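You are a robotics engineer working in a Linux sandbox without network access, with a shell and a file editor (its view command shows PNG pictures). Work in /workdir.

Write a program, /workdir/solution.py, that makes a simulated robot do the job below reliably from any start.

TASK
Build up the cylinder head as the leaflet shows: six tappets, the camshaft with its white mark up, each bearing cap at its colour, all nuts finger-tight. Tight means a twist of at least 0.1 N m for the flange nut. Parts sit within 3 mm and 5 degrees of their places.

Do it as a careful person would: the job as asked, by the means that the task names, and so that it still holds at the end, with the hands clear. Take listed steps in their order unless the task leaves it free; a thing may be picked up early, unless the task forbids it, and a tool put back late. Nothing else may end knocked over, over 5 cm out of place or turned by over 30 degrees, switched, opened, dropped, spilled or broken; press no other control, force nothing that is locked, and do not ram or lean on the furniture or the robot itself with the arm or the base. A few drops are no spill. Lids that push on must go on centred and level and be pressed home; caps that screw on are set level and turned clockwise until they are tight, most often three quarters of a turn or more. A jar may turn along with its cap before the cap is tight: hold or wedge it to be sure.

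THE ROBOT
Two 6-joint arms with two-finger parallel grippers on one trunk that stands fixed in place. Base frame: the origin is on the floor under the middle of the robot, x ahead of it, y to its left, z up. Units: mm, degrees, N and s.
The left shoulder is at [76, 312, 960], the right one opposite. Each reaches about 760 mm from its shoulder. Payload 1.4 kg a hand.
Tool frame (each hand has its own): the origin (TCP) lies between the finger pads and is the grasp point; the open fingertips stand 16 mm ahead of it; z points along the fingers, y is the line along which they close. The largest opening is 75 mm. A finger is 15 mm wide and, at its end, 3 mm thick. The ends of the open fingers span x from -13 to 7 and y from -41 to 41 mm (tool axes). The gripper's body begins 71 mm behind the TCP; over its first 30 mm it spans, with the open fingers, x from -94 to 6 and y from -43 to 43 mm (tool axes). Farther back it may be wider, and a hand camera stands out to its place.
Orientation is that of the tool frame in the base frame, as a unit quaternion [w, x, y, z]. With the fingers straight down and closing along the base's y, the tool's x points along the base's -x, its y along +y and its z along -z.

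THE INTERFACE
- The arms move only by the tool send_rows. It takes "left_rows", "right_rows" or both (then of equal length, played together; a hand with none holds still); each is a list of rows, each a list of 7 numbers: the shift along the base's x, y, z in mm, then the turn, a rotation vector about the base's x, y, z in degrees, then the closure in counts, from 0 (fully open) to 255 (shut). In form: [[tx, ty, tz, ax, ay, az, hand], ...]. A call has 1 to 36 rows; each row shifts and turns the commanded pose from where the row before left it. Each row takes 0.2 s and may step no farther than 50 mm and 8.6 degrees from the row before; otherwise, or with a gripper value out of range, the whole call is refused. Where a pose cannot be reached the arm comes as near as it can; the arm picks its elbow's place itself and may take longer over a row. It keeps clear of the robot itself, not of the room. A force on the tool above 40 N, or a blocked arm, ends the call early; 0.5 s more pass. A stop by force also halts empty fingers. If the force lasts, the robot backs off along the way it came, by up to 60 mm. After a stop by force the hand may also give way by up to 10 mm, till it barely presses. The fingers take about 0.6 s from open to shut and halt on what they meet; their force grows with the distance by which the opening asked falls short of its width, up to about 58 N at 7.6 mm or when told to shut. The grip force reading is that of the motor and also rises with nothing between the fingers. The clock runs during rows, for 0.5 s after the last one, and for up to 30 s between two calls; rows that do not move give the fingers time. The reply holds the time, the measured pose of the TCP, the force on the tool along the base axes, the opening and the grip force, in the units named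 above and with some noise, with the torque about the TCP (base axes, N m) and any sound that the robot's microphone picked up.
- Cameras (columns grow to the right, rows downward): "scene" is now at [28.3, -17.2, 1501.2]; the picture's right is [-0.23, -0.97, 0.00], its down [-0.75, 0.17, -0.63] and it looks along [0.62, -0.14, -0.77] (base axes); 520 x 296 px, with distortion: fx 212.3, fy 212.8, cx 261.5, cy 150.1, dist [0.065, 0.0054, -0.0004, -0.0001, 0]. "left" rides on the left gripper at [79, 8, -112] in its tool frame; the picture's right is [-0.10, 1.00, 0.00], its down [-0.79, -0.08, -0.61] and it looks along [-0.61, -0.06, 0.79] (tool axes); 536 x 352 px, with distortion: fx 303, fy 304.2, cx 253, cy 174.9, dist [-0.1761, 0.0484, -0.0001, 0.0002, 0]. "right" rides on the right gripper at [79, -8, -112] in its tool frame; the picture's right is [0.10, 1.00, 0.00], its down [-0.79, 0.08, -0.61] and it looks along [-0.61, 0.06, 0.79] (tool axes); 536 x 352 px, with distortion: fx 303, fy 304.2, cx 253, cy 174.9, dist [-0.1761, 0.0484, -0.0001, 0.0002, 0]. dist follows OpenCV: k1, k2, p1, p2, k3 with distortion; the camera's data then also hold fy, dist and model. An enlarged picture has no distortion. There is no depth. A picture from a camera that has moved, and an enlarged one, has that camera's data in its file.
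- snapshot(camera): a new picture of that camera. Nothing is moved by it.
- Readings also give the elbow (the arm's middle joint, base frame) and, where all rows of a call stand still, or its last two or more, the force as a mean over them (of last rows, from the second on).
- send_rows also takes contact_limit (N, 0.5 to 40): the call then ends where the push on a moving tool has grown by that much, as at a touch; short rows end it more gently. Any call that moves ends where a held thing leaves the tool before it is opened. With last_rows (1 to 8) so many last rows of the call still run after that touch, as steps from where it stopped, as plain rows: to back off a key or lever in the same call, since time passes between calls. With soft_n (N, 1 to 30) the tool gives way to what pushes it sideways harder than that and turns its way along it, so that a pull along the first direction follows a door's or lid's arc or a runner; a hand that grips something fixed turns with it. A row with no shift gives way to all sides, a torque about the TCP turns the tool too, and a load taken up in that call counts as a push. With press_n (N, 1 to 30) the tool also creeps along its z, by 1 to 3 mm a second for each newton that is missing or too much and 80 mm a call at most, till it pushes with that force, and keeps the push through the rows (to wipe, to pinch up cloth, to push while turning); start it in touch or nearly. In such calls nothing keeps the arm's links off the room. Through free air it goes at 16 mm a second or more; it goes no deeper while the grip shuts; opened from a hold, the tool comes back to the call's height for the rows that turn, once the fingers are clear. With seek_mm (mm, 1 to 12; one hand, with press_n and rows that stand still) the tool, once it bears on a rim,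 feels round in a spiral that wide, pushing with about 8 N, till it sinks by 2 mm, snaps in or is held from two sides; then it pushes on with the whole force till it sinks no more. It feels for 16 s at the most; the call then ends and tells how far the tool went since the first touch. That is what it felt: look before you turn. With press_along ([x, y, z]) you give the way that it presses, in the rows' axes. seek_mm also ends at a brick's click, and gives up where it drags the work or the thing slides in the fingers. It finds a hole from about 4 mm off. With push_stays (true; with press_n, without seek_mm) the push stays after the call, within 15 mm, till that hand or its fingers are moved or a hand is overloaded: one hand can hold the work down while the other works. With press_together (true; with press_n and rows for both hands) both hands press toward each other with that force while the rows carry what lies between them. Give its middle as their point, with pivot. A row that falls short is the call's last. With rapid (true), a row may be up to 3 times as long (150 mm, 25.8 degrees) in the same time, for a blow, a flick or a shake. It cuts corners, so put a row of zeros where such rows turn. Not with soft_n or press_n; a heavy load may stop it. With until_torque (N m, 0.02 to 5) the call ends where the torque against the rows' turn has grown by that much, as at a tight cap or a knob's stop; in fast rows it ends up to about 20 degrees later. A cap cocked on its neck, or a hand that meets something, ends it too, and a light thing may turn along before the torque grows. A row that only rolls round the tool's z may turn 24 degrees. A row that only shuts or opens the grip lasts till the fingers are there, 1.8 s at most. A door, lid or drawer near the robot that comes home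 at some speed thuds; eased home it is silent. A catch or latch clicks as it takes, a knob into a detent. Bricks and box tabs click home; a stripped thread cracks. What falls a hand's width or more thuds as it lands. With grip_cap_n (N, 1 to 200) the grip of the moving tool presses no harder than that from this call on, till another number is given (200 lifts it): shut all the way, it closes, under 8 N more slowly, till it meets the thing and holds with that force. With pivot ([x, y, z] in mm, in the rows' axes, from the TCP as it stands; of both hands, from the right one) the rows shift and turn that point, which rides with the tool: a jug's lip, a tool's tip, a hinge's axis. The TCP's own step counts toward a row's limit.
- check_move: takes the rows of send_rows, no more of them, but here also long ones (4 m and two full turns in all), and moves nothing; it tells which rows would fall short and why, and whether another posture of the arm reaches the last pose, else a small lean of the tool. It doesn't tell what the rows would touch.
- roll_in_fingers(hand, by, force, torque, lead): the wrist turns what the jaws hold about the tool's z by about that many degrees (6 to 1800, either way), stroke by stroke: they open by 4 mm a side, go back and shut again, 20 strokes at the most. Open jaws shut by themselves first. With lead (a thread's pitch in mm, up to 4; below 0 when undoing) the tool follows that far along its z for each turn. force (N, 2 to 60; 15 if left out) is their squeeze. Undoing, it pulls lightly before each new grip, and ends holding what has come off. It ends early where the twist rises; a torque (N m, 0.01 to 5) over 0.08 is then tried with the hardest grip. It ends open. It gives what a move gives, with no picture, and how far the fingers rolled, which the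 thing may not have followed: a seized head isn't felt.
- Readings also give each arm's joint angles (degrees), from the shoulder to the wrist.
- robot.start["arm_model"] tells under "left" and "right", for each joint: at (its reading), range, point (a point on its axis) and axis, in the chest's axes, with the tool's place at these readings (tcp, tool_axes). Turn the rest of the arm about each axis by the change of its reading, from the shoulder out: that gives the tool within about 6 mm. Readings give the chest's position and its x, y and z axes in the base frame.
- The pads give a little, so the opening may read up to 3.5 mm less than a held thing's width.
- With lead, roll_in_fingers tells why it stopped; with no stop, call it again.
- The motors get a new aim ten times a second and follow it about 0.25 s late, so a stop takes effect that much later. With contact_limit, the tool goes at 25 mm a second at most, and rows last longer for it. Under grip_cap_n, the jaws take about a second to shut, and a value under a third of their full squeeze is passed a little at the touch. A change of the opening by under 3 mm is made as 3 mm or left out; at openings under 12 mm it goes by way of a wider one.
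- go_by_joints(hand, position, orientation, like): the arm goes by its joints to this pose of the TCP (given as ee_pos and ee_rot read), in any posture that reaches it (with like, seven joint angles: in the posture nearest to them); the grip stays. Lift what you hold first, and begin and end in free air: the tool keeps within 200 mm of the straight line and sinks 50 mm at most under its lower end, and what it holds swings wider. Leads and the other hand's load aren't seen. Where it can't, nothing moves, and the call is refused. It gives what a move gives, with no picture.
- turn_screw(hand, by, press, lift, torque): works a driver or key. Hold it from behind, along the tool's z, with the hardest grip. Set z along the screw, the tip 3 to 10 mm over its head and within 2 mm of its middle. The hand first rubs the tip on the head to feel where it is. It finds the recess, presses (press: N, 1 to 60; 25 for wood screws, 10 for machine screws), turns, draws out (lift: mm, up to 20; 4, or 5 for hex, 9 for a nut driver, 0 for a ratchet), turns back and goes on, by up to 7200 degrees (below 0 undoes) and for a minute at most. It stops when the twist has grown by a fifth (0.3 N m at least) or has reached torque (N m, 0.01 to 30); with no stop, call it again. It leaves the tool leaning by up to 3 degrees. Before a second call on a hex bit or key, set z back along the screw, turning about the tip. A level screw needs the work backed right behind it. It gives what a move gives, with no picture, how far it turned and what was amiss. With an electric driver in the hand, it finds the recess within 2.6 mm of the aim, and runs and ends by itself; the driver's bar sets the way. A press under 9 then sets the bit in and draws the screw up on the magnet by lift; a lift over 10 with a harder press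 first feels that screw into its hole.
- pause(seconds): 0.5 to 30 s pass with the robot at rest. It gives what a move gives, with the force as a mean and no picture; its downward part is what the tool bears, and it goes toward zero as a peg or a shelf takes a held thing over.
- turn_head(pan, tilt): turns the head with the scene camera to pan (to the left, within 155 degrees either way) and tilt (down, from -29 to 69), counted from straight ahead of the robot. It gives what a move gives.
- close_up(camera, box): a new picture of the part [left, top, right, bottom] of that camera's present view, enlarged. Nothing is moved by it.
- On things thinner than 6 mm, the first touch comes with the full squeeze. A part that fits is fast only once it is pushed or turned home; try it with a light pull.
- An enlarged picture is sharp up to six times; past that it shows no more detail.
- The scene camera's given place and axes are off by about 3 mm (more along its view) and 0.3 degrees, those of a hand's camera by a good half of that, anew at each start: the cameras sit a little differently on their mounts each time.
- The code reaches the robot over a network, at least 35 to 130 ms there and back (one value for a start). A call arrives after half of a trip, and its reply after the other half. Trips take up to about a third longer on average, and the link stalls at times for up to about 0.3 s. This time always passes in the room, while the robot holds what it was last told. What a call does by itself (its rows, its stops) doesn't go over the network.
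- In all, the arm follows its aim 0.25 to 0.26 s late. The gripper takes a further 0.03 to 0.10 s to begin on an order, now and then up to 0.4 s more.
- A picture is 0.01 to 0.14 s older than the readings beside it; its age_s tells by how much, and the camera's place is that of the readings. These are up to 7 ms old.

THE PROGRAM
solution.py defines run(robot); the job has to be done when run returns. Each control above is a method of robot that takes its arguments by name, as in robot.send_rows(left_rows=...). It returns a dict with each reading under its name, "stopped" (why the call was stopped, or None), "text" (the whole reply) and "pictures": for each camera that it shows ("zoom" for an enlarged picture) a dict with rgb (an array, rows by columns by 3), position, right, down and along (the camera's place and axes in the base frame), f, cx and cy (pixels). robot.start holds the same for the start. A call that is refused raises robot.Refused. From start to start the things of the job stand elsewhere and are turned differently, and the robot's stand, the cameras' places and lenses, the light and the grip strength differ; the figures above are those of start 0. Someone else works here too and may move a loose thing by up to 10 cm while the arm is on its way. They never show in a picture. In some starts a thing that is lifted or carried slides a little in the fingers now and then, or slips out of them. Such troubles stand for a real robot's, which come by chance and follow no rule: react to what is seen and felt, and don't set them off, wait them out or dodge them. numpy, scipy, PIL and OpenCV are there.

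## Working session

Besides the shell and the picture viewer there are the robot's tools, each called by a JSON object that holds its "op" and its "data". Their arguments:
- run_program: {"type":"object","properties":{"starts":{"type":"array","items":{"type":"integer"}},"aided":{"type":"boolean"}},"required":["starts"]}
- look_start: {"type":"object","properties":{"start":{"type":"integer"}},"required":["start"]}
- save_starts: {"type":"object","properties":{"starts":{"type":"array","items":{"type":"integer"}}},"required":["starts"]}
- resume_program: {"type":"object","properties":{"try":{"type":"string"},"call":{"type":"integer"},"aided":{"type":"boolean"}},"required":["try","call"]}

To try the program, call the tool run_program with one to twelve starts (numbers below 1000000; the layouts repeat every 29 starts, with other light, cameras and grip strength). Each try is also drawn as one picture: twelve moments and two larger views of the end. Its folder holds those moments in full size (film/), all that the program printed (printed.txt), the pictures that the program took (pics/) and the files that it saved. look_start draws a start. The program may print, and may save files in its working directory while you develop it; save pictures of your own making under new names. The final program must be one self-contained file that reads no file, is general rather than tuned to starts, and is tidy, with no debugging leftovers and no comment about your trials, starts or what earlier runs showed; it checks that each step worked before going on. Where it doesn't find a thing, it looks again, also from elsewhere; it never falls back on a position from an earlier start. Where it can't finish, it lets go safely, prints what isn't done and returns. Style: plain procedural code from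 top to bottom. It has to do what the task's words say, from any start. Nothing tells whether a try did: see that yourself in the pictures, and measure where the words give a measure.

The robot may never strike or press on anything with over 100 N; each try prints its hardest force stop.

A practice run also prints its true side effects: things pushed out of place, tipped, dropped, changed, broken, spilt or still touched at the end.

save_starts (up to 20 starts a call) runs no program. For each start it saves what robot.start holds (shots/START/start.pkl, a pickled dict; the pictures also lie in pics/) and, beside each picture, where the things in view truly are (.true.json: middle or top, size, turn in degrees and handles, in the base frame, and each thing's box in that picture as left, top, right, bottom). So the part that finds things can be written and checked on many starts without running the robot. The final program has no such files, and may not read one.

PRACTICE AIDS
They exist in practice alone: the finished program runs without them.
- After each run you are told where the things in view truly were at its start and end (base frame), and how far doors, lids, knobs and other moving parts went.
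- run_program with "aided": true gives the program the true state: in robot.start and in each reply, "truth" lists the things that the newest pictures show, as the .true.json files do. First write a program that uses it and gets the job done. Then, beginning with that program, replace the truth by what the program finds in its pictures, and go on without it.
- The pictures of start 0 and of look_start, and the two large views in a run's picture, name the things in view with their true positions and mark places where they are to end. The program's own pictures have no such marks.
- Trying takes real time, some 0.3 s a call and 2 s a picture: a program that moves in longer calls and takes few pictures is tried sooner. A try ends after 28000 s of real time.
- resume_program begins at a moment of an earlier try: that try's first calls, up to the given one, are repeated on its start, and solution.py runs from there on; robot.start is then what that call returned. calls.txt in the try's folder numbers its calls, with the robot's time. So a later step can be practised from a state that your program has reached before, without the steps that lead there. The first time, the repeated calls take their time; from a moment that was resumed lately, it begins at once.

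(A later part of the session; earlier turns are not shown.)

```bash
cd /workdir && cat src/7_handle.py src/9_job.py
```

```text
# ---------------------------------------------------------------- taking and placing

def held_pose(hand):
    return tool_pose(hand) @ arms[hand]['held']


def tool_for(hand, T, height=0):
    """The tool pose that brings the held part to pose T, or that high over it."""
    return shift(0, 0, height) @ T @ inv(arms[hand]['held'])


def views_of(hand, part, T, width):
    if part['kind'] == 'camshaft':
        return [take(hand, middle(part['kind'], T), width + 40), take(hand)]
    return [take(hand, middle(part['kind'], T), width)]


def look_at(hand, part, within):
    """Finds a loose part again with the hand's camera, or the head if that hides it. Tells whether it lies as it was thought to."""
    kind, start = part['kind'], part['pose']
    if start[2, 3] < -40 and behind_head(middle(kind, start) - (0, 0, 5), camera_pose(hand)[:3, 3]):
        sight_head(hand, [take(hand)], within)
        return True
    views = views_of(hand, part, start, 70 + 2 * within)
    ahead = [(other, inv(views[0]['pose']) @ other['pose']) for other in world['parts'] if other['state'] == 'loose']
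    for other, T in ahead:
        if 30 < T[2, 3] < (inv(views[0]['pose']) @ start)[2, 3] - 15 and other['kind'] != 'camshaft':
            bar(views[0], *bulk(other))
    doubt = spread(within, within, 3, 1, 1, KINDS[kind]['askew'] if stands(part) else 8, about=start)
    doubt += spread(0, 0, 0, 0, 3 * (kind == 'camshaft'), 20 * (kind == 'nut') + 0.01)
    T, _, support = find(views, KINDS[kind]['model'], start, doubt, within, turns_of(kind))
    if within > 5:
        other, better = (any_roll(views, [start], within) if kind == 'camshaft' else
                         lie_of(kind, views[0], (*middle(kind, start)[:2], floor_of(kind, start)), within))
        T, support = (other, better) if better > support + 0.06 else (T, support)
    if support < 0.32:
        raise Trouble('the %s is not where it was' % part['name'])
    if within > 5 and kind == 'tappet':
        T = end_for_end(views[0], T, start)
    part['pose'] = T @ spin(2, -heading(inv(start) @ T) * (kind in ROUND))
    return np.linalg.norm(step_between(start, part['pose'])[3:]) < (7 if kind == 'camshaft' else 16)


def look_at_load(hand, views, doubt):
    """Measures how the part sits in the fingers, if it shows."""
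    arm = arms[hand]
    kind, start = arm['part']['kind'], views[0]['tool'] @ arm['held']
    twist = {'tappet': 0.01, 'nut': 15}.get(kind, doubt)
    T, _, support = find([dict(view, barred=0 * view['barred']) for view in views], KINDS[kind]['model'], start,
                         spread(*[doubt] * 5, twist), 2 + 2 * doubt, turns_of(kind) if kind == 'nut' else (np.eye(4),), blurs=(3, 2, 1.3, 1))
    arm['load_seen'] = support > 0.3
    if arm['load_seen']:
        arm['held'] = inv(views[0]['tool']) @ T @ spin(2, -heading(inv(start) @ T) * (kind in ROUND))
    return support


def look_at_work(hand, within=0, doubt=0.7):
    """Sights the part in the fingers, and the head round it; that is searched for `within` so many mm."""
    arm = arms[hand]
    part = arm['part']
    views = views_of(hand, part, shift(0, 0, -6) @ held_pose(hand), 100)
    look_at_load(hand, views, doubt)
    if within and len(views) == 1:
        views.append(take(hand))
    for view, hull in itertools.product(views, hulls(part['kind'], 1)):
        blot(view, apply(held_pose(hand), hull))
    return sight_head(hand, views[::-1], within)


def narrowed(opening, T):
    """An opening, made less where the tool is rolled, to keep the lower finger off the table."""
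    return opening * (1 - 0.5 * abs(T[2, 1]))


def pick(hand, part, turn, grip):
    """Takes a part, unless it turns out to lie otherwise than was thought.

    `grip` is the tool's pose in the part's frame once that is turned by `turn`."""
    arm, (width, opening) = arms[hand], width_of(part['kind'], grip)

    def goal():
        return part['pose'] @ turn @ grip

    world['failures'].append((hand, goal()))
    travel(hand, over(hand, goal(), 30), narrowed(opening, goal()))
    if not look_at(hand, part, 15):
        world['failures'].pop()
        return False
    for height in (21, 0) if opening < width + 14 else (0,):
        for _ in range(3):
            line(hand, shift(0, 0, height) @ goal(), 6)
            look_at(hand, part, 3)
            if settle(hand, shift(0, 0, height) @ goal(), (1.8, 1.8, 1.5, 2.5, 2.5, 5), PADS, tries=4) < 1.9:
                break
        else:
            raise Trouble('the fingers do not get round the %s' % part['name'])
    if abs(set_fingers(hand, 0, KINDS[part['kind']]['squeeze']) - width) > 5:
        raise Trouble('the fingers have missed the %s' % part['name'])
    world['failures'].pop()
    arm['held'] = shift((apply(inv(tool_pose(hand)) @ goal(), PADS) - PADS) * (1, 0, 1)) @ inv(grip)
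    arm['load_at'] = middle(part['kind'], arm['held'])
    part.update(state='held', pose=part['pose'] @ turn)
    hold(hand, part)
    lift(hand)
    look_at_load(hand, views_of(hand, part, held_pose(hand), 70), 1.5)
    return True


def let_go(hand, gap):
    """Takes the strain off the arm, opens the fingers and draws them up."""
    arm = arms[hand]
    part = arm['part']
    part.update(pose=held_pose(hand), state='loose')
    hold(hand, None)
    rest = resting(hand, arm['q'])
    send(hand, [(rest, 0)] * 3 + [(rest, gap)] * 3)
    lift(hand)


def put_down(hand, spots):
    """Sets the held part down on one of the spots."""
    arm = arms[hand]
    part, goal = arm['part'], landing(hand, spots)
    level = TABLE if goal is not part['pose'] else goal[2, 3]
    travel(hand, over(hand, tool_for(hand, goal), 25))
    look_at_load(hand, views_of(hand, part, held_pose(hand), 70), 2)
    line(hand, tool_for(hand, goal, -4), 4, free=False, rest=2)
    let_go(hand, narrowed(width_of(part['kind'], inv(arm['held']))[1], tool_for(hand, goal)))
    part['moves'] = part.get('moves', 0) + 1
    if lean(goal) < 40 and part['kind'] != 'camshaft':
        part['pose'] = shift(*part['pose'][:2, 3], level) @ spin(2, heading(part['pose']))


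def align(hand, goal):
    """Brings the held part to where the shoulder alone would lower it onto the pose `goal`. Tells whether it is about there."""
    arm = arms[hand]
    slack, hover = (KINDS[arm['part']['kind']][key] for key in ('slack', 'hover'))
    for _ in range(4):
        settle(hand, tool_for(hand, goal), slack, arm['held'][:3, 3], hover, 4)
        look_at_work(hand)
        miss = np.linalg.norm((miss_at(hand, tool_for(hand, goal), arm['held'][:3, 3], True)[0] + (0, 0, hover, 0, 0, 0)) / slack)
        if not 1.4 < miss < 9:
            break
    return miss < 3


def land(hand, point, height):
    """Lowers a point of the tool toward a height by the shoulder alone; the other joints stay stuck."""
    arm = arms[hand]
    change = np.eye(6)[1] * (height - apply(tool_pose(hand), point)[2]) / jacobian(hand, arm['q'], point)[2, 1]
    follow(hand, [arm['q'] + change * k / 4 for k in range(1, 5)], free=False, rest=2)


def work_in(hand, T, point, first, last, sway=(1, 1)):
    """Bears down toward tool pose T and pushes a point of the tool round in a widening circle.

    `first` and `last` give the sideways and the downward force at the start and at the end."""
    arm, q = arms[hand], joints_for(hand, T)
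    centre = resting(hand, q) + np.eye(6)[1] * (arm['lead'][1, 1] - arm['lead'][0, 1]) / 2
    pushes = [(sway[0] * side * np.cos(k), sway[1] * side * np.sin(k), -down) for k, (side, down) in enumerate(np.linspace(first, last, 19))]
    send(hand, [(centre + lead_for(hand, q, push, point), arm['asked']) for push in pushes + [(0, 0, -last[1])] * 2])


def attitude_for(hand, mouth):
    """The pose in which the part, as it is now held, best starts into its place, and how deep it can be guided."""
    arm = arms[hand]
    ways = [(inv(arm['held']), sink, cost) for sink, cost in SINKS[arm['part']['kind']] + ((-2, 30),)]
    costs, turns = grip_costs(hand, arm['part'], mouth, 'fit', ways)
    if not np.isfinite(costs.min()):
        raise Trouble('the %s sits askew in the fingers' % arm['part']['name'])
    return mouth @ turns[costs.argmin()], ways[costs.argmin()][1]


def carry_over(hand, mouth):
    """Carries the held part over its place till it and the head are both plainly seen. Returns its attitude."""
    arm = arms[hand]
    for doubt in (2, 2, 4, 6):
        goal, sink = attitude_for(hand, mouth)
        before = arm['held']
        travel(hand, over(hand, tool_for(hand, goal), 35))
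        if look_at_work(hand, 18, doubt) > 0.4 and arm['load_seen'] and np.abs(step_between(before, arm['held'])).max() < 4:
            return goal, sink
    world['failures'].append((hand, tool_for(hand, goal)))
    raise Trouble('the %s is not plainly seen over its place' % arm['part']['name'])


def insert(hand, mouth):
    """Guides the held part into its place from the pose `mouth` on, and lets it go."""
    arm = arms[hand]
    name, kind = arm['part']['name'], KINDS[arm['part']['kind']]

    def has_entered(depth):
        off = held_pose(hand) - mouth
        return lean(held_pose(hand)) < 10 and -off[2, 3] > (depth if np.linalg.norm(off[:2, 3]) < 1.3 else max(depth, 3.5))

    for tries_left in (3, 2, 1, 0):
        goal, sink = carry_over(hand, mouth)
        depth = max(3, min(sink, 6))
        world['failures'].append((hand, tool_for(hand, goal)))
        line(hand, tool_for(hand, goal, kind['hover'] + 6), 5)
        if look_at_work(hand, 8) > 0.4 and align(hand, goal):
            land(hand, arm['held'][:3, 3], mouth[2, 3] - depth - 1)
            look_at_work(hand)
            for forces in (((0.8, 0.5), (1.5, 2.5)), ((1.4, 1.5), (2.2, 4))):
                if not has_entered(depth - 1.5):
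                    work_in(hand, tool_for(hand, goal, -depth), arm['held'][:3, 3], *forces, kind['sway'])
                    look_at_work(hand)
            if has_entered(min(sink - 1, 2) if tries_left else -3):
                break
        lift(hand)
    else:
        raise Trouble('the %s does not go in' % name)
    world['failures'].pop()
    if mouth[2, 3] - held_pose(hand)[2, 3] < sink - 5:
        line(hand, tool_for(hand, goal, -sink), 4, free=False)
    let_go(hand, kind['width'] + (12 if name == 'camshaft' else 6))


def press_home(part, force):
    """Presses with shut fingers on a part that has stuck on its way down."""
    kind = KINDS[part['kind']]
    top, proud = shift(*part['place'], kind['seat'] + kind['solids'][0][6]), part['pose'][2, 3] - kind['seat']
    ways = np.array([top @ spin(2, np.arange(0, 360, 10)) @ pinch(-1, tilt) for tilt in TILTS])
    costs = {hand: pose_costs(hand, ways, 0, obstacles(part), 2, 30) + np.abs(TILTS)[:, None] / 10 for hand in HANDS}
    hand = min(HANDS, key=lambda hand: costs[hand].min())
    if not np.isfinite(costs[hand].min()):
        raise Trouble('no hand can press on the %s' % part['name'])
    T = ways.reshape(-1, 4, 4)[costs[hand].argmin()]
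    clear_for(hand)
    travel(hand, over(hand, T, proud + 35), 0)
    find_head_again(hand)
    line(hand, shift(0, 0, proud + 14) @ T, 5)
    sight_head(hand, [take(hand)], 8)
    settle(hand, shift(0, 0, proud) @ T, (2, 2, 4, 6, 6, 15), PADS, 8, 4)
    land(hand, PADS, apply(T, PADS)[2] + proud - 2)
    work_in(hand, T, PADS, (0.3 * force, 0.6 * force), (0.5 * force, force))
    lift(hand)


# ---------------------------------------------------------------- the job

STEPS = ([('tappet', (0, y)) for y in BORES] + [('camshaft', (0, 0))] + [(colour + ' cap', (0, y)) for colour, y in BEARINGS.items()]
         + [('nut', (x, BEARINGS[colour])) for colour in ('yellow', 'red', 'blue') for x in (STUD_X, -STUD_X)])
HIDING_PLACES = [(105, 70), (105, -70)] + [(x, y) for y in (220, -220, 0, 420, -420) for x in (-170, 0, 170) if y or x < 0]


def mishaps():
    """What can end a step; a ValueError comes from a fit or a posture that has no solution."""
    return Trouble, ValueError, world['robot'].Refused


def park(*hands):
    for hand in hands:
        if np.abs(arms[hand]['q'] - parked(hand)).max() > 8:
            travel(hand, parked(hand))
            go_by_joints(hand, parked(hand))


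def clear_for(hand):
    park(*set(HANDS) - {hand})


def get_bearings(hand):
    """Learns an arm's errors from two looks at the head, with the arm well short of its full length."""
    s, seen = HANDS[hand], 0
    for place, azimuth in (((-70, 70 * s, 110), -25), ((-40, 60 * s, 90), -60), ((-90, 30 * s, 110), -40), ((-60, 90 * s, 130), -50)):
        ways = [shift(place) @ spin(2, azimuth * s) @ shift(-back, 0, 0) @ reach(0, 25) for back in range(0, 240, 10)]
        ways = joints_for(hand, np.array(ways))
        follow(hand, [ways[np.minimum(joint_room(ways), 22).argmax()]], 30)
        calm(hand)
        seen += sight_head(hand, [take(hand)], 18 if seen else 45) > 0.4
        if seen == 2:
            return park(hand)
    raise Trouble('the %s hand does not see the head' % hand)


def get_ready():
    for hand in HANDS:
        go_by_joints(hand, parked(hand))
    find_head()
    survey()
    for hand in HANDS:
        find_fingers(hand)
        get_bearings(hand)


def loose(name):
    return [part for part in world['parts'] if part['name'] == name and part['state'] == 'loose']


def search(name):
    """Looks for a missing part with the hands' cameras: behind the head, and everywhere if there is no other like it."""
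    known = loose(name)
    for spot in HIDING_PLACES[:2 if known else None]:
        hand, q = vantage(spot)
        if hand:
            clear_for(hand)
            travel(hand, q, OPEN)
            view = take(hand)
            sight_head(hand, [view])
            guesses = [(score, middle(kind_of(hinted), tries[0]), view, None) for score, hinted, tries, _ in recognise([view])
                       if hinted != 'camshaft' and (hinted == 'nut') == (name == 'nut')]
            if not loose(name) and name != 'camshaft':
                find_fallen(name, guesses)
            if len(loose(name)) > len(known):
                return loose(name)[len(known):]
    return known


def bring(parts, place):
    """Brings one of the parts to a place on the head, by way of the table where it needs another grip."""
    mouth = shift(*place, KINDS[parts[0]['kind']]['mouth'])
    for _ in range(12):
        upright = [part for part in parts if stands(part) or part['kind'] == 'camshaft']
        cost, *plan = rescue([part for part in parts if not stands(part) and part['kind'] != 'camshaft'])
        if upright and cost == np.inf:
            cost, *plan = route(upright, mouth)
        if cost == np.inf:
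            break
        part, hand, turn, grip, spots = plan
        clear_for(hand)
        if not pick(hand, part, turn, grip):
            continue
        if spots:
            put_down(hand, spots)
            continue
        insert(hand, mouth)
        world['parts'] = [other for other in world['parts'] if other is not part]
        return
    raise Trouble('no hand can bring the %s to its place' % parts[0]['name'])


def is_seated(part, within):
    """Whether a part is seen to lie within that distance of its place, and the camshaft with its mark up."""
    off = step_between(shift(*part['place'], KINDS[part['kind']]['seat']), part['pose'])
    return np.linalg.norm(off[:3]) < within and (part['kind'] != 'camshaft' or np.linalg.norm(off[3:]) < 3.5)


def make_safe():
    """Puts down whatever is held, and takes both hands clear."""
    for hand, arm in arms.items():
        for _ in range(3):
            try:
                if arm['part']:
                    lift(hand)
                    put_down(hand, free_spots(arm['part']))
                elif np.abs(arm['q'] - parked(hand)).max() > 8:
                    set_fingers(hand, min(OPEN, arm['gap'] + 14))
                    lift(hand, 48)
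                park(hand)
                break
            except mishaps() as trouble:
                print('While clearing away:', trouble)


def install(name, place):
    """Keeps at one part until the scene camera shows it in its place."""
    before, tight, fruitless, presses = view_of_head(), name != 'nut', 0, 0
    for attempt in range(16):
        try:
            park(*HANDS)
            part = newly_at(name, place, before, view_of_head()) if attempt else None
            if attempt and not part:
                survey()
            world['parts'] = [other for other in world['parts'] if other.get('place') != place or other['state'] == 'fitted'] + [part] * bool(part)
            if not part:
                parts = search(name) if name in missing() and (attempt % 4 < 2 or not loose(name)) else loose(name)
                if not parts:
                    fruitless += 1
                    world['failures'].clear()
                    raise Trouble('no %s is to be found' % name)
                bring(parts, place)
            elif tight and is_seated(part, 2.5 + presses / 2):
                part.update(state='fitted', pose=shift(*place, KINDS[part['kind']]['seat']))
                return
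            elif name == 'nut':
                tighten(part)
                tight = True
            elif name != 'camshaft' and part['pose'][2, 3] < KINDS[part['kind']]['mouth'] - 2 and presses < 4:
                presses += 1
                press_home(part, 3 + 3 * presses)
            else:
                bring([part], place)
        except mishaps() as trouble:
            print('At the %s: %s' % (name, trouble))
            make_safe()
            if any(arm['part'] for arm in arms.values()) or fruitless > 2:
                break
    raise Trouble('the %s could not be fitted' % name)


def run(robot):
    wake(robot)
    done = 0
    try:
        get_ready()
        for name, place in STEPS:
            if done and kind_of(name) != kind_of(STEPS[done - 1][0]):
                survey()
            install(name, place)
            done += 1
    except mishaps() as trouble:
        print('Giving up:', trouble)
        make_safe()
    for name, place in STEPS[done:]:
        print('Not done: the %s at %s on the head' % (name, place))
    if done == len(STEPS):
        print('The head is built up and all nuts are tight.')
```

```bash
cd /workdir && cat src/5_survey.py src/5b_parts.py
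```

```text
# ---------------------------------------------------------------- finding the things

def paint(rgb, colour):
    """How plainly pixels show a mark's colour, from 0 to 1."""
    r, g, b = np.moveaxis(np.log(rgb + 0.03), -1, 0)
    lead = {'red': r - g - 0.35, 'yellow': np.minimum(g - b - 0.5, 0.8 - r + g), 'blue': b - r - 0.15}[colour]
    return np.clip(lead / 0.4, 0, 1)


def head_guesses(view):
    """Poses at which the head's six colour marks would match the view."""
    grid = np.stack(np.meshgrid(np.arange(330, 800, 2.5), np.arange(-330, 330, 2.5), [826.0], indexing='ij'), -1)[:, :, 0]
    guesses = []
    for yaw in (0, -5, 5, -10, 10):
        score = np.mean([np.sqrt(paint(sample(view['rgb'], project(view, grid + apply(spin(2, yaw), (x, y, z)))), colour))
                         for colour, y in BEARINGS.items() for x, z in ((-33.3, 16.2), (-49.2, 4.7))], 0)
        score = cv2.GaussianBlur(score, (0, 0), 1.5)
        guesses.append((score.max(), shift(grid.reshape(-1, 3)[score.argmax()]) @ spin(2, yaw)))
    return [T for score, T in sorted(guesses, key=lambda guess: -guess[0])[:2]]


def wake(robot):
    world.update(robot=robot, base=np.eye(4), lenses=dict(robot.start['pictures']), parts=[], fixtures={}, failures=[])
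    for hand, arm in arms.items():
        arm.update(part=None, load=0.0, load_at=np.zeros(3), asked=OPEN, owed=np.zeros(6), lead=np.array([-LEAD, LEAD]), kick=np.array([KICK, KICK]),
                   mount=inv(read_pose(robot.start, hand)) @ camera_in_base(robot.start['pictures'][hand]))
        arm['errors'], arm['doubt'] = first_errors(hand)
    note(robot.start)
    for arm in arms.values():
        arm['aim'] = arm['q']


def parked(hand):
    return inverse(hand, shift(230, 500 * HANDS[hand], 1020) @ reach(0, 0))


def find_head():
    """Finds the head with the scene camera and makes its frame the world's."""
    for pan, tilt in ((0, 57), (10, 52), (-10, 52), (0, 62)):
        note(world['robot'].turn_head(pan=pan, tilt=tilt))
        take('scene')
        for guess in head_guesses(take('scene', (540, 0, 830), 900)):
            T, _, support = find([take('scene', guess[:3, 3] - (0, 0, 20), 400)], head_model, guess, spread(10, 10, 6, 0.3, 0.3, 4), 12)
            if support > 0.45:
                world.update(base=inv(T), scene=inv(T) @ world['scene'], fixtures={'robot': (inv(T), ROBOT_SOLIDS)})
                return
    raise Trouble('the cylinder head is not in sight')


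def find_fingers(hand):
    """Sets the hand camera's mount by where the open fingers show in its picture."""
    view = take(hand, apply(tool_pose(hand), (5, 0, 5)), 130)
    view['barred'][:] = 0
    T, _, support = find([view], fingers_model, view['tool'], spread(2.5, 2.5, 2.5, 0.1, 0.1, 0.1), 6)
    if support > 0.5:
        arms[hand]['mount'] = inv(T) @ view['tool'] @ arms[hand]['mount']
    return support > 0.5


def sight_head(hand, views, within=0):
    """Refines an arm's errors from views of the head, all taken where the arm now stands."""
    arm = arms[hand]
    camera = camera_pose(hand)
    J = np.array([six(camera @ inv(camera_pose(hand, arm['errors'] + d))) for d in PROBES]).T / 0.01
    doubt = J @ arm['doubt'] @ J.T
    if within:
        rolls = [camera @ spin(2, a) @ inv(camera) for a in ((0, -3, 3, -6, 6) if within > 20 else (0,))]
        T, left, support = find(views, head_model, np.eye(4), doubt, within, rolls)
    else:
        T, left, support = fit(views, head_model, np.eye(4), doubt, blurs=(5, 3, 1.7, 1), edge_error=0.6)
    if support < 0.4:
        return support
    gain, truly = arm['doubt'] @ J.T @ inv(doubt), inv(T) @ camera
    for _ in range(3):
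        arm['errors'] = arm['errors'] + gain @ six(camera_pose(hand) @ inv(truly))
    arm['doubt'] = arm['doubt'] - gain @ (doubt - left) @ gain.T
    for view in views:
        view.update(pose=camera_pose(hand), tool=tool_pose(hand))
    return support


def find_head_again(hand):
    if sight_head(hand, [take(hand)], 18) < 0.4:
        raise Trouble('the %s hand does not see the head' % hand)


def corners(solid, margin=0):
    x, y, a, b, r, bottom, top = solid
    return list(itertools.product((x - a - r - margin, x + a + r + margin), (y - b - r - margin, y + b + r + margin), (bottom, top + margin)))


def grid_of(xs, ys, z):
    return np.stack(np.meshgrid(xs, ys, [z], indexing='ij'), -1)[:, :, 0]


def bar(view, T, solids):
    for solid in solids:
        blot(view, apply(T, corners(solid, 2.5)))


def bar_known(view):
    """Bars all that is known to stand about, but for the head."""
    for name in {'leaflet', 'cradle'} & set(world['fixtures']):
        if name == 'leaflet' or 'camshaft' not in missing():
            bar(view, *world['fixtures'][name])
    for part in world['parts']:
        bar(view, *bulk(part))
    return view


def is_barred(view, point):
    return sample(view['barred'], project(view, point)[None, None]).any()


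def behind_head(point, eye):
    return not len(in_sight(np.array([point]), eye, [(-54, -128, TABLE, 54, 128, 0)]))


def find_leaflet():
    """Finds the leaflet by the pale border of its sheet."""
    view = take('scene', (220, 0, 20), 1000)
    bar(view, np.eye(4), HEAD_SOLIDS)
    white, grid = view['rgb'].min(2), grid_of(np.arange(90, 330, 3), np.arange(-300, 300, 3), TABLE)
    up = (LEAFLET[0] - LEAFLET[1]) / 304
    pairs = [((0, y, 0) + 5 * up, (-9, y, 0)) for y in range(-200, 201, 25)]
    pairs += [(k * up + (0, 204 * s, 0), k * up + (0, 220 * s, 0)) for k in range(10, 280, 30) for s in (-1, 1)]
    guesses = []
    for yaw in range(-24, 25, 3):
        inside, outside = (np.array([sample(white, project(view, grid + apply(spin(2, yaw), point))) for point in side]) for side in zip(*pairs))
        score = np.clip(inside - outside, -0.1, 0.15).mean(0)
        guesses.append((score.max(), shift(grid.reshape(-1, 3)[score.argmax()]) @ spin(2, yaw)))
    T, _, support = fit([view], leaflet_model, max(guesses, key=lambda guess: guess[0])[1], spread(9, 9, 1, 0.3, 0.3, 3), blurs=(8, 5, 3, 2))
    if support > 0.4:
        world['fixtures']['leaflet'] = (T, LEAFLET_SOLIDS)


FRONT_EDGE = -282
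TABLE_GRID = grid_of(np.arange(FRONT_EDGE, 340, 1.5), np.arange(-580, 580, 1.5), TABLE + 10)


def mapped(view, image, grid):
    """An image of a view at the points of a grid, and which of them it shows."""
    uv = project(view, grid)
    inside = (uv > 1).all(2) & (uv < np.array(view['barred'].shape[::-1]) - 2).all(2)
    return sample(image, uv), inside & (apply(inv(view['pose']), grid)[..., 2] > 60) & (sample(view['barred'], uv) == 0)


def table_map(view):
    """A view of the table as from above: the log of its colours over those of the wood round about."""
    colours, inside = mapped(view, view['rgb'], TABLE_GRID)
    colours[~inside] = np.median(colours[inside], 0) if inside.any() else 0
    wood = cv2.medianBlur((colours * 255).astype(np.uint8), 61) / np.float32(255)
    return np.log((colours + 0.03) / (wood + 0.03)) * inside[..., None]


def peaks(score, least, apart, grid=TABLE_GRID):
    """Places on a grid where a score is highest round about."""
    tops = (score == cv2.dilate(score, np.ones((apart, apart)))) & (score > least)
    return sorted(zip(score[tops], grid[tops]), key=lambda peak: -peak[0])[:12]


def standing(view, point, height):
    """Where a thing stands whose point at this height shows at a point of the table grid."""
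    eye = view['pose'][:3, 3]
    return shift(eye + (point - eye) * (TABLE + height - eye[2]) / (point[2] - eye[2]) - (0, 0, height))


def hints(view):
    """Guesses at parts, by colour: the score, the name, and poses to try."""
    r, g, b = np.moveaxis(table_map(view), -1, 0)
    steel = np.clip((b - r) / 0.25, 0, 1)
    brass = np.clip(np.maximum(g - b - 0.1, -(r + g) / 2 - 0.5) / 0.4, 0, 1) * (b - r < 0.3)
    blurred = lambda image, mm: cv2.GaussianBlur(image, (0, 0), mm / 1.5)
    found = [(score, 'tappet', [standing(view, at, 15)]) for score, at in peaks(blurred(steel, 7), 0.25, 15)]
    found += [(score, 'nut', [standing(view, at, 6) @ spin(2, turn) for turn in (0, 20, 40)]) for score, at in peaks(blurred(brass, 4), 0.2, 11)]
    marks = {'red': np.minimum(r - g - 0.4, r - b - 0.2), 'yellow': np.minimum(g - b - 0.5, g + 0.1), 'blue': b - r - 0.9}
    for colour, lead in marks.items():
        for score, at in peaks(blurred(np.clip(lead / 0.3, 0, 1), 4), 0.3, 31):
            found.append((score, colour + ' cap', [standing(view, at, 18) @ spin(2, turn) for turn in range(0, 180, 12)]))
    shaft = np.zeros((165, 165), np.float32)
    shaft[76:89] = 1 / (13 * 165)
    shaft[62:68] = shaft[97:103] = -0.5 / (12 * 165)
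    small = cv2.resize(steel, None, fx=1 / 3, fy=1 / 3, interpolation=cv2.INTER_AREA)
    best = (0,)
    for turn in range(0, 180, 4):
        kernel = cv2.resize(cv2.warpAffine(shaft, cv2.getRotationMatrix2D((82, 82), turn, 1), shaft.shape), (55, 55), interpolation=cv2.INTER_AREA)
        score = cv2.filter2D(small, -1, 9 * kernel, borderType=cv2.BORDER_CONSTANT)
        i, j = np.unravel_index(score.argmax(), score.shape)
        best = max(best, (score.max(), turn, 3 * i, 3 * j))
    if best[0] > 0.3:
        T = standing(view, TABLE_GRID[best[2] + 1, best[3] + 1], 38) @ shift(0, 0, 35)
        found.append((best[0], 'camshaft', [T @ spin(2, best[1] + end) @ shift(0, -14, 0) for end in (0, 180)]))
    return found


def level_at(points):
    """The height of the deck, the plate or the table at these places."""
    x, y = np.abs(points[..., 0]), np.abs(points[..., 1])
    return np.where((x < 54) & (y < 128), 0, np.where((x < 70) & (y < 160), PLATE, TABLE))


def changes(view, first):
    """Guesses at fallen parts, by where a view shows edges that the first one from there did not."""
    now, then = (cv2.morphologyEx(each['smooth'], cv2.MORPH_GRADIENT, np.ones((3, 3))).max(2) for each in (view, first))
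    view, ground = bar_known(dict(view, barred=0 * view['barred'])), TABLE_GRID.copy()
    ground[..., 2] = level_at(ground) + 10
    fresh = np.maximum(now - cv2.dilate(then, np.ones((3, 3))), 0) * (view['barred'] == 0)
    score, inside = mapped(view, cv2.GaussianBlur(fresh, (0, 0), 5), ground)
    return [(score, at, view, first) for score, at in peaks(score * inside, 0.008, 21, ground) if not behind_head(at, view['pose'][:3, 3])]


def support_in(view, model, T):
    return fit([view], model, T, 1e-6 * np.eye(6), blurs=(1,))[2]


def misses_at(kind, T):
    """How often a hand has failed to find or to grip a part there."""
    return sum(np.linalg.norm((apply(tool, PADS) - middle(kind, T))[:2]) < 14 for _, tool in world['failures'])


def lie_of(kind, view, at, within):
    """The likeliest pose of a small part that lies somehow on a level face near a point of it, and its support."""
    model, fits = KINDS[kind]['model'], []
    for rest in rests(kind):
        start = shift(at) @ rest
        doubt = spread(within, within, 2, 3, 3, 10, about=start) + spread(0, 0, 0, 0, 0, 20 * (kind == 'nut'))
        fits += [fit([view], model, start, doubt, T, (4, 2.5, 1.5, 1)) for T in likely_places(view, model, start, within, 2)]
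    shown = [len(outline_in(view, model, T)[0]) / len(model(apply(inv(T), view['pose'][:3, 3]))) for T, _, _ in fits]
    return max([(T, support * min(1, 1.4 * share)) for (T, _, support), share in zip(fits, shown)], key=lambda result: result[1], default=(None, 0))


def leaning(view, T, heights):
    """The pose of a camshaft that shows where pose T would, but has its ends at these heights over the table."""
    tail, wheel = (standing(view, end, height)[:3, 3] + (0, 0, height) for end, height in zip(apply(T, [(0, -122, 0), (0, 139, 0)]), heights))
    pitch = np.degrees(np.arcsin((heights[1] - heights[0]) / 261))
    return shift((tail + wheel) / 2) @ spin(2, bearing(wheel, tail[:2]) - 90) @ spin(0, pitch) @ shift(0, -8, 0)


def any_roll(views, poses, within):
    """The likeliest pose of a camshaft that lies near one of the poses, rolled in any way, and its support."""
    fits = [find(views, camshaft_model, T @ roll, spread(within, within, 10, 5, 15, 4, about=roll), within, count=2, blurs=(5, 3, 1.7, 1))
            for T in poses for roll in spin(1, np.arange(0, 360, 30))]
    T, _, support = max(fits, key=lambda result: result[2])
    return T, support


def end_for_end(view, T, expected):
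    """A tappet's pose T or its reverse. Where an end shows, the closed one looks even and the hollow one has a pin in a ring of shade."""
    eye = apply(inv(T), view['pose'][:3, 3])
    end, reverse = 24 * (eye[2] > 12), T[:3, 2] @ expected[:3, 2] < 0
    if abs(eye[2] - 12) - 12 > 0.25 * np.linalg.norm(eye):
        rings = np.array([project(view, apply(T, arc((0, 0, end), radius, 24)[:, :3])) for radius in (1.5, 5, 7, 9)])
        shade = np.log(sample(view['rgb'], rings).mean(2) + 0.03)
        hollow = np.median(np.abs(shade[0] - shade[1])) > 0.35
        if hollow or shade.std() < 0.2:
            reverse = hollow == (end > 0)
    return T @ shift(0, 0, 24) @ spin(0, 180) if reverse else T


def missing():
    """The names of the parts that the job needs and that are not accounted for."""
    return list(Counter(name for name, _ in STEPS) - Counter(part['name'] for part in world['parts']))


def find_fallen(name, guesses):
    """Adds a part that lies in any way at one of the guesses: a score, a point, a view and, if there is one, an earlier view."""
    kind, tried, found = kind_of(name), [], []
    model = KINDS[kind]['model']
    for _, at, view, first in sorted(guesses, key=lambda guess: -guess[0]):
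        if len(tried) == 5 or is_barred(bar_known(view), at) or any(np.linalg.norm(at - other) < 15 for other in tried):
            continue
        tried.append(at)
        T, support = lie_of(kind, bar_known(take(view['camera'], at, 130)), (*at[:2], level_at(at)), 26 if kind == 'cap' else 12)
        if support > (0.36 if first else 0.48) and T[0, 3] > FRONT_EDGE + 10 and misses_at(kind, T) < 3:
            gain = support_in(view, model, T) - support_in(first, model, T) if first else 1
            if gain > 0.12:
                found.append((support + gain, T))
    if found:
        world['parts'].append(dict(name=name, kind=kind, pose=max(found, key=lambda result: result[0])[1], state='loose'))


def find_shaft_on_head():
    """Adds a camshaft that has fallen across the head."""
    poses = [shift(x, 0, 32) @ spin(2, turn) for x in (0, -45) for turn in (-24, -8, 8, 24)]
    T, support = any_roll([take('scene', (0, 0, 0), 450)], poses, 30)
    if support > 0.5:
        world['parts'].append(dict(name='camshaft', kind='camshaft', pose=T, state='loose'))


def recognise(views):
    """Adds the parts that the views show standing on the table, large ones first, none within another. Returns the guesses."""
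    for view in views:
        bar(view, np.eye(4), HEAD_SOLIDS)
    guesses, wanted = [(*hint, view) for view in views for hint in hints(bar_known(view))], missing()
    for _, name, tries, view in sorted(guesses, key=lambda guess: (list(KINDS).index(kind_of(guess[1])), -guess[0])):
        kind = kind_of(name)
        if is_barred(view, middle(kind, tries[0])) or name not in (wanted if kind in ROUND else missing()):
            continue
        model, within = KINDS[kind]['model'], 25 if kind == 'camshaft' else 5
        fits = [fit([view], model, T, spread(within, within, 0.5, 0.3, 0.3, KINDS[kind]['askew'] or 0.01), likely)
                for T in tries for likely in likely_places(view, model, T, within, 2)]
        T, _, support = max(fits, key=lambda result: result[2], default=(None, None, 0))
        if kind == 'camshaft' and (support < 0.55 or 'cradle' in world['fixtures']):
            fallen, better = any_roll([view], [leaning(view, T, heights) for T in tries for heights in ((14, 27), (12, 113), (100, 27))], 30)
            T, support = (fallen, better) if better > support + 0.05 else (T, support)
        if support > 0.42 and (kind == 'camshaft' or T[0, 3] > FRONT_EDGE + 8 and misses_at(kind, T) < 3
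                               and clearance(T[None, None, :3, 3], obstacles())[0] > 5):
            world['parts'].append(dict(name=name, kind=kind, pose=T, state='loose'))
            if kind == 'camshaft':
                world['fixtures'].setdefault('cradle', (shift(*T[:2, 3], TABLE) @ spin(2, heading(T)), CRADLE_SOLIDS))
            for other in views:
                bar_known(other)
    return guesses


def survey():
    """Looks over the table with the scene camera and lists the loose parts anew."""
    world['parts'] = fitted()
    find_leaflet()
    views = [take('scene', (x, y, TABLE), 600) for x in (-140, 160) for y in (-300, 0, 300)]
    recognise(views)
    firsts = world.setdefault('first views', views)
    for name in missing():
        if name != 'camshaft':
            find_fallen(name, [guess for pair in zip(views, firsts) for guess in changes(*pair)])
        elif 'cradle' in world['fixtures']:
            find_shaft_on_head()


def view_of_head():
    return take('scene', (0, 10, 10), 340)


def past_posts(view):
    """A view from the robot's side with the near posts and studs barred."""
    view = dict(view, barred=0 * view['barred'])
    for solid in HEAD_SOLIDS:
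        if solid[0] == -STUD_X:
            blot(view, corners(solid, 0.7))
    return view


def newly_at(name, place, before, after):
    """The part that has come to a place on the head between two views, if there is one."""
    kind = kind_of(name)
    model, seat, mouth = (KINDS[kind][key] for key in ('model', 'seat', 'mouth'))
    if kind == 'tappet':
        model, before, after = tappet_top_model, past_posts(before), past_posts(after)
    doubt = spread(1, 2, 2, 1, 5, 1) if kind == 'camshaft' else spread(0.5, 0.5, 2, 2, 4, 20 if kind == 'nut' else 1)
    turns = {'nut': turns_of(kind), 'camshaft': spin(1, np.arange(0, 360, 20))}.get(kind, [np.eye(4)])
    fits = [fit([after], model, shift(*place, z) @ turn, doubt) for z in np.arange(seat, mouth + 3, 2) for turn in turns]
    for T, _, support in sorted(fits, key=lambda result: -result[2]):
        if T[2, 3] > seat - 4 and support > max(0.42, support_in(before, model, T) + 0.12):
            return dict(name=name, kind=kind, pose=T, state='loose', place=place)
```

```bash
cd /workdir && cat src/4_models.py | sed -n 1,231p
```

```text
# ---------------------------------------------------------------- the things' shapes

BEARINGS = {'red': 80, 'yellow': 0, 'blue': -80}
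BORES = (100, 60, 20, -20, -60, -100)
STUD_X, STUD_TOP, POST_TOP = 24, 57.25, 25.9
# Sections of a finger: z, back x, front x, thickness.
FINGER = ((15, -5.4, 6, 3), (4, -15.2, 6, 4.1), (-6, -24.1, 6, 5.9), (-14, -31.3, 6, 8.2), (-28, -43.7, 6.5, 13.9),
          (-50, -62, 8, 22), (-70, -80, 8, 26))


def head_model(eye):
    edges, boxes = [], [(-50, -127, -62, 50, 127, -1.5)]
    for y in BEARINGS.values():
        edges += [rectangle((-52.64, y - 9.05, 4.87), (-46, y + 9.05, 4.87), 3),
                  rectangle((-33.33, y - 6.92, 9.27), (-33.33, y + 6.92, 23.43), 2.5)]
        boxes.append((-15, y - 6, 0, 15, y + 6, 16))
        for s in (-1, 1):
            stud = (s * STUD_X, y)
            edges += [flanks(stud, 3.89, 28, 55, eye, 8),
                      arc((*stud, STUD_TOP), 2.85, 6, bearing(eye, stud) + 180, 160),
                      rectangle((s * 15.2, y - 8.93, POST_TOP), (s * 33, y + 8.93, POST_TOP), 4.3)]
            edges += [segment((s * x, y + side, 2), (s * x, y + side, 25), 4) for x in (15.2, 32.9) for side in (-8.55, 8.55)]
            boxes += [(s * 15, y - 8.8, 0, s * 33, y + 8.8, POST_TOP), (s * STUD_X - 3, y - 3, 0, s * STUD_X + 3, y + 3, 56)]
        port = [arc((0, 9.22 * s, 0), 13, 6, 90 * s, 175) for s in (-1, 1)]
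        port += [segment((13 * s, -9.22 * s, 0), (13 * s, 9.22 * s, 0), 5) for s in (-1, 1)]
        port = moved(shift(-55.74, y, -40.1) @ spin(1, 90), np.vstack(port))
        port[:, 0] += 3.45 * ((np.cross(port[:, 3:], (1, 0, 0)) * (eye - port[:, :3])).sum(1) < 0)
        edges.append(port)
    for y in BORES:
        near, steep = bearing(eye, (0, y)), eye[2] > np.hypot(eye[0], eye[1] - y)
        edges += [arc((0, y, 0), 13.18, 16, near + 180, 180),
                  arc((0, y, 0), 13.18, 12, near, 160) if steep else arc((0, y, 1), 14.2, 10, near, 90)]
    plate = rectangle((-69.74, -159.56, -82.3), (69.74, 159.56, -82.3), 13)
    plate[:, 2] -= 5.7 * ((np.cross(plate[:, 3:], (0, 0, 1)) * (eye - plate[:, :3])).sum(1) > 0)
    for s in (-1, 1):
        edges += [arc((57.9 * s, y, -81.3), 7.81, 10) for y in (-147.8, 147.8)]
        edges += [segment((50.64 * s, y, -60), (50.64 * s, y, -12), 6) for y in (-127.74, 127.74)]
        edges += [segment((-44, 127.9 * s, z), (44, 127.9 * s, z), 10) for z in (0, -62.7)]
        edges.append(rectangle((45.34 * s, -127.9, 4.53), (53.83 * s, 127.9, 4.53), 11))
        boxes.append((45.4 * s, -127.9, -4, 53.7 * s, 127.9, 4.3))
    edges = [in_sight(np.vstack(edges + [plate]), eye, boxes + fitted_boxes())]
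    for part in fitted():
        if part['kind'] not in ROUND:
            own = moved(part['pose'], KINDS[part['kind']]['model'](apply(inv(part['pose']), eye)))
            edges.append(in_sight(own[::3], eye, boxes + fitted_boxes(part)))
    return np.vstack(edges)


def fingers_model(eye):
    """The outline of the wide open fingers, in the tool's frame."""
    lines = (((6.37, 2.83, 14), (7, 8.26, -18), 14), ((7, 11.42, -23), (7, 20.64, -45), 8), ((6.37, 2.83, 14.93), (6.37, 0, 14.93), 3),
             ((6.37, 0, 14.93), (-5, 0, 14.93), 6), ((-7.5, 0.1, 12), (-16.5, -0.05, 1), 8))
    return np.vstack([segment(*((x, s * (OPEN / 2 + y), z) for x, y, z in (a, b)), n) for a, b, n in lines for s in (-1, 1)])


LEAFLET = np.array([(152, 211.5, 263), (0, 211.5, 0), (0, -211.5, 0), (152, -211.5, 263)])


def leaflet_model(eye):
    """The leaning sheet, from the middle of its foot."""
    return polyline([*LEAFLET, LEAFLET[0]], 10)


def tappet_top_model(eye):
    """As much of a tappet as stands out of its bore."""
    near = bearing(eye)
    return np.vstack([arc((0, 0, 23.3), 12.95, 12, near, 140), arc((0, 0, 24), 12.2, 48, near), flanks((0, 0), 12.95, 14, 22, eye, 4)])


def tappet_model(eye):
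    near = bearing(eye)
    edges = [arc((0, 0, 23.3), 12.95, 12, near, 140), arc((0, 0, 0.8), 12.95, 14, near, 150), flanks((0, 0), 12.95, 2, 12, eye, 6)]
    edges += [arc((0, 0, 24), 12.2, 48, near)] * int(eye[2] > 24) + [arc((0, 0, 0), 12.2, 48, near)] * int(eye[2] < 0)
    return np.vstack(edges + [flanks((0, 0), 12.95, 12, 22, eye, 6)] * int(eye[2] < 16))


def nut_model(eye):
    """A flange nut, its flats square to x."""
    near = bearing(eye)
    edges = [arc((0, 0, 0.28), 8.5, 20, near, 190), arc((0, 0, 1.4), 8.5, 10, near, 120)]
    if eye[2] > 11:
        edges += [arc((0, 0, 11), 6.22, 24, near), arc((0, 0, 11), 4.34, 24, near)]
    if eye[2] < 0:
        edges += [arc((0, 0, 0.1), 8.4, 18, near + 180, 170), arc((0, 0, 0), 4.34, 24, near)]
    for turn in range(0, 360, 60):
        if abs(wrap(turn + 30 - near)) < 115:
            edges.append(moved(spin(2, turn + 30), segment((7.55, 0, 3), (7.55, 0, 9.5), 4)))
        if abs(wrap(turn - near)) < 75:
            edges += [moved(spin(2, turn), segment((6.5, -3.75, z), (6.5, 3.75, z), 4)) for z in (2.6, 10.7)[:1 + int(eye[2] < 11)]]
    return past_disc(np.vstack(edges), eye, 8.4, 0, 1.4)


def cap_model(eye):
    """A bearing cap, its length along x."""
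    level = 0.17 * np.hypot(*eye[:2])
    faces = [18] * int(eye[2] - 18 > level) + [0] * int(eye[2] < -level)
    edges = [rectangle((-14.65, -5.26, 18.2), (14.65, 5.26, 18.2), 1.5)] * (18 in faces)
    for s in (-1, 1):
        edges.append(moved(shift(0, 6 * s, 0) @ spin(0, 90), arc((0, 0, 0), 11.6, 10, 90, 170)))
        for z in faces:
            edges += [arc((STUD_X * s, 0, z), 4.31, 16), segment(((14.9 if z else 11.6) * s, -6, z), ((14.9 if z else 11.6) * s, 6, z), 6)]
        if 18 not in faces and s * eye[1] > abs(eye[0]):
            edges.append(segment((-14, 6 * s, 18), (14, 6 * s, 18), 14))
        if faces or s * eye[0] > 0:
            edges += [segment((x * s, -7, z), (x * s, 7, z), 10) for x, z in ((32.8, 18), (33.1, 0.2))]
        edges += [segment((17 * s, y, z), (31 * s, y, z), 6) for y in (-9.1, 9.1) for z in (0.2, 18)]
        for x, y in itertools.product((-7, 7), repeat=2):
            sides = flanks((STUD_X * s + x, y), 2.1, 2, 16, eye, 4 if faces else 14)
            edges.append(sides[((sides[:, :2] - (STUD_X * s + x, y)) * (x, y) > -1).all(1)])
    return in_sight(np.vstack(edges), eye, [(-33, -9.3, 0, -15, 9.3, 18), (15, -9.3, 0, 33, 9.3, 18), (-15, -6, 0, 15, 6, 18)])


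def camshaft_model(eye):
    """The camshaft along y, white mark up. It is drawn standing on end and then laid down."""
    lying = spin(0, -90)
    eye = apply(inv(lying), eye)
    lobe = np.vstack([arc((0, 0, 0), 14.75, 14, 180, 253), arc((14.6, 0, 0), 6.04, 4, 0, 107),
                      segment((8.8, -11.85, 0), (18.2, -4.85, 0), 4), segment((18.2, 4.85, 0), (8.8, 11.85, 0), 4)])
    tooth = polyline([(23.9, -3.07, 0), (27.4, 0, 0), (23.9, 3.07, 0)], 9)
    teeth = np.vstack([moved(spin(2, 360 / 22 * k - 90), tooth) for k in range(1, 22)])
    discs = [(moved(spin(2, nose), lobe), 14.75, y - 5.55, y + 5.55) for y, nose in zip(BORES, np.repeat((-90, 150, 30), 2))]
    discs += [(arc((0, 0, 0), r, 20), r, a, b) for r, a, b in ((13, 6.6, 9.4), (13, -9.4, -6.6), (16, 133, 149), (11, -122, 140))]
    discs.append((teeth, 24, 136.2, 142))
    edges = [flanks((0, 0), 11, -122, 133, eye, 60), rectangle((-3.55, -28.3, 135.6), (3.55, -28.3, 142.5), 1.7)]
    edges += [segment((x, -28.3, z), (x, -17, z), 5) for x in (-3.55, 3.55) for z in (135.6, 142.5)]
    for rim, _, low, high in discs:
        front = (np.cross(rim[:, 3:], (0, 0, 1)) * (eye - rim[:, :3])).sum(1) > 0
        edges += [moved(shift(0, 0, z), rim[front | (s * (eye[2] - z) > 0)]) for z, s in ((low, -1), (high, 1))]
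    edges = in_sight(np.vstack(edges), eye, [(-3.55, -28.3, 135.6, 3.55, -14, 142.5)])
    for _, radius, low, high in discs:
        edges = past_disc(edges, eye, radius, low, high)
    return moved(lying, edges)


# A solid is an upright block with rounded corners: x, y, half length, half width, radius, bottom, top.
HEAD_SOLIDS = [(0, 0, 54, 128, 0, TABLE, 0), (0, 0, 70, 160, 0, TABLE, PLATE)] + [
    (58 * s, y, 0, 0, 8, TABLE, PLATE + 7) for s in (-1, 1) for y in (-148, 148)] + [
    (49.6 * s, 0, 4.3, 128, 0, 0, 4.6) for s in (-1, 1)] + [
    (x * s, y, *shape) for y in BEARINGS.values() for s in (-1, 1) for x, *shape in (
        (STUD_X, 0, 0, 3.9, 0, STUD_TOP), (STUD_X, 8.9, 8.9, 0, 0, POST_TOP), (12, 3, 6, 0, 0, POST_TOP), (4.5, 4.5, 6, 0, 0, 18))]
LEAFLET_SOLIDS = [(100 + 0.29 * z, 0, 100 - 0.29 * z, 213, 0, 0, z + 11) for z in range(0, 263, 11)]
CRADLE_SOLIDS = [(0, 0, 22, 100, 0, 0, 9), (0, 80, 22, 6, 0, 0, 34), (0, -80, 22, 6, 0, 0, 34)]
ROBOT_SOLIDS = [(0, 0, 172, 500, 0, 0, 860), (60, 300, 0, 0, 60, 0, 1000), (60, -300, 0, 0, 60, 0, 1000)]
# askew: doubt about a found part's turn; width: where it is gripped; opening, squeeze: of the fingers, to take it;
# mouth, seat: its height as it starts into its place, and in it; hover: how far over the mouth it is lined up;
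# slack: how well, along and about each axis; sway: how hard it is worked in along x and y.
KINDS = {
    'camshaft': dict(model=camshaft_model, askew=2, width=22, opening=56, squeeze=200, kg=0.8,
                     mouth=33, seat=26, hover=8, slack=(1.5, 0.6, 4, 0.8, 1.5, 1), sway=(0.7, 3.3),
                     solids=[(0, 6, 9, 128, 0, -11, 11), (0, 141, 16, 8, 0, -16, 16)]
                     + [(0, 139, a, 3.5, 0, -b, b) for a, b in ((27.5, 14), (23.5, 23.5), (14, 28.5))]
                     + [(0, y, 12, 1.5, 0, -13, 13) for y in (-8, 8)]
                     + [(x, y, 15, 5.6, 0, -16, top) for y, x, top in zip(BORES, (0, 0, -2, -2, 2, 2), (21, 21, 15, 15, 15, 15))]),
    'cap': dict(model=cap_model, askew=6, width=12, opening=40, squeeze=40, kg=0.04,
                mouth=STUD_TOP, seat=26.3, hover=5, slack=(0.6, 0.6, 3, 2.5, 2.5, 1.2), sway=(1, 1),
                solids=[(0, 0, 15, 6, 0, 0, 18), (24, 0, 9, 9, 0, 0, 18), (-24, 0, 9, 9, 0, 0, 18)]),
    'tappet': dict(model=tappet_model, askew=0, width=26, opening=48, squeeze=40, kg=0.05,
                   mouth=0, seat=-11.6, hover=5, slack=(0.6, 0.6, 3, 2.5, 2.5, 15), sway=(1, 1),
                   solids=[(0, 0, 0, 0, 13, 0, 24)]),
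    'nut': dict(model=nut_model, askew=20, width=13, opening=34, squeeze=40, kg=0.01,
                mouth=STUD_TOP, seat=44.1, hover=5, slack=(0.6, 0.6, 3, 2.5, 2.5, 15), sway=(1, 1),
                solids=[(0, 0, 0, 0, 7, 0, 11), (0, 0, 0, 0, 8.5, 0, 3)]),
}
ROUND = ('tappet', 'nut')
PADS = (0, 0, 9)


def kind_of(name):
    return name.split()[-1]


def turns_of(kind):
    askew = KINDS[kind]['askew']
    return [spin(2, turn) for turn in ((0, -askew, askew) if askew else (0,))]


def middle(kind, T):
    return apply(T, (0, 20, 0) if kind == 'camshaft' else (0, 0, KINDS[kind]['solids'][0][6] / 2))


def fitted():
    return [part for part in world['parts'] if part['state'] == 'fitted']


def fitted_boxes(without=None):
    """Boxes round the parts that already sit on the head."""
    return [(*(part['pose'][:3, 3] + (x - a - r, y - b - r, bottom)), *(part['pose'][:3, 3] + (x + a + r, y + b + r, top)))
            for part in fitted() if part is not without for x, y, a, b, r, bottom, top in KINDS[part['kind']]['solids']]


def hulls(kind, margin=0.0):
    """For each solid of a part, points on its outline."""
    return [np.vstack([arc((x + i * a, y + j * b, z), r + margin, 12 if r else 4)[:, :3]
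                       for i in (-1, 1) for j in (-1, 1) for z in (bottom - margin, top + margin)])
            for x, y, a, b, r, bottom, top in KINDS[kind]['solids']]


def hull(kind):
    return np.vstack(hulls(kind))


def rests(kind):
    """The ways in which a small part may lie on a level face, its middle over the origin."""
    ways = []
    for tipped in (0, 101 if kind == 'nut' else 90, 180):
        T = spin(0, tipped) @ shift(-middle(kind, np.eye(4)))
        turns = range(0, 360, 15) if tipped % 180 else {'tappet': (0,), 'nut': (0, 20, 40), 'cap': range(0, 180, 12)}[kind]
        ways += [shift(0, 0, -apply(T, hull(kind))[:, 2].min()) @ spin(2, turn) @ T for turn in turns]
    return ways


SHAFT_ON_TABLE = shift(0, 0, 20.3) @ spin(0, 3)


def stands(part):
    return lean(part['pose']) < 12


def floor_of(kind, T):
    return apply(T, hull(kind))[:, 2].min()


def bulk(part):
    """A part's pose and solids; a block round it if it is not upright."""
    if stands(part):
        return part['pose'], KINDS[part['kind']]['solids']
    points = apply(part['pose'], hull(part['kind']))
    (x, y), (length, width), turn = cv2.minAreaRect(points[:, :2].astype(np.float32))
    return shift(x, y, 0) @ spin(2, turn), [(0, 0, length / 2, width / 2, 0, points[:, 2].min(), points[:, 2].max())]
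```

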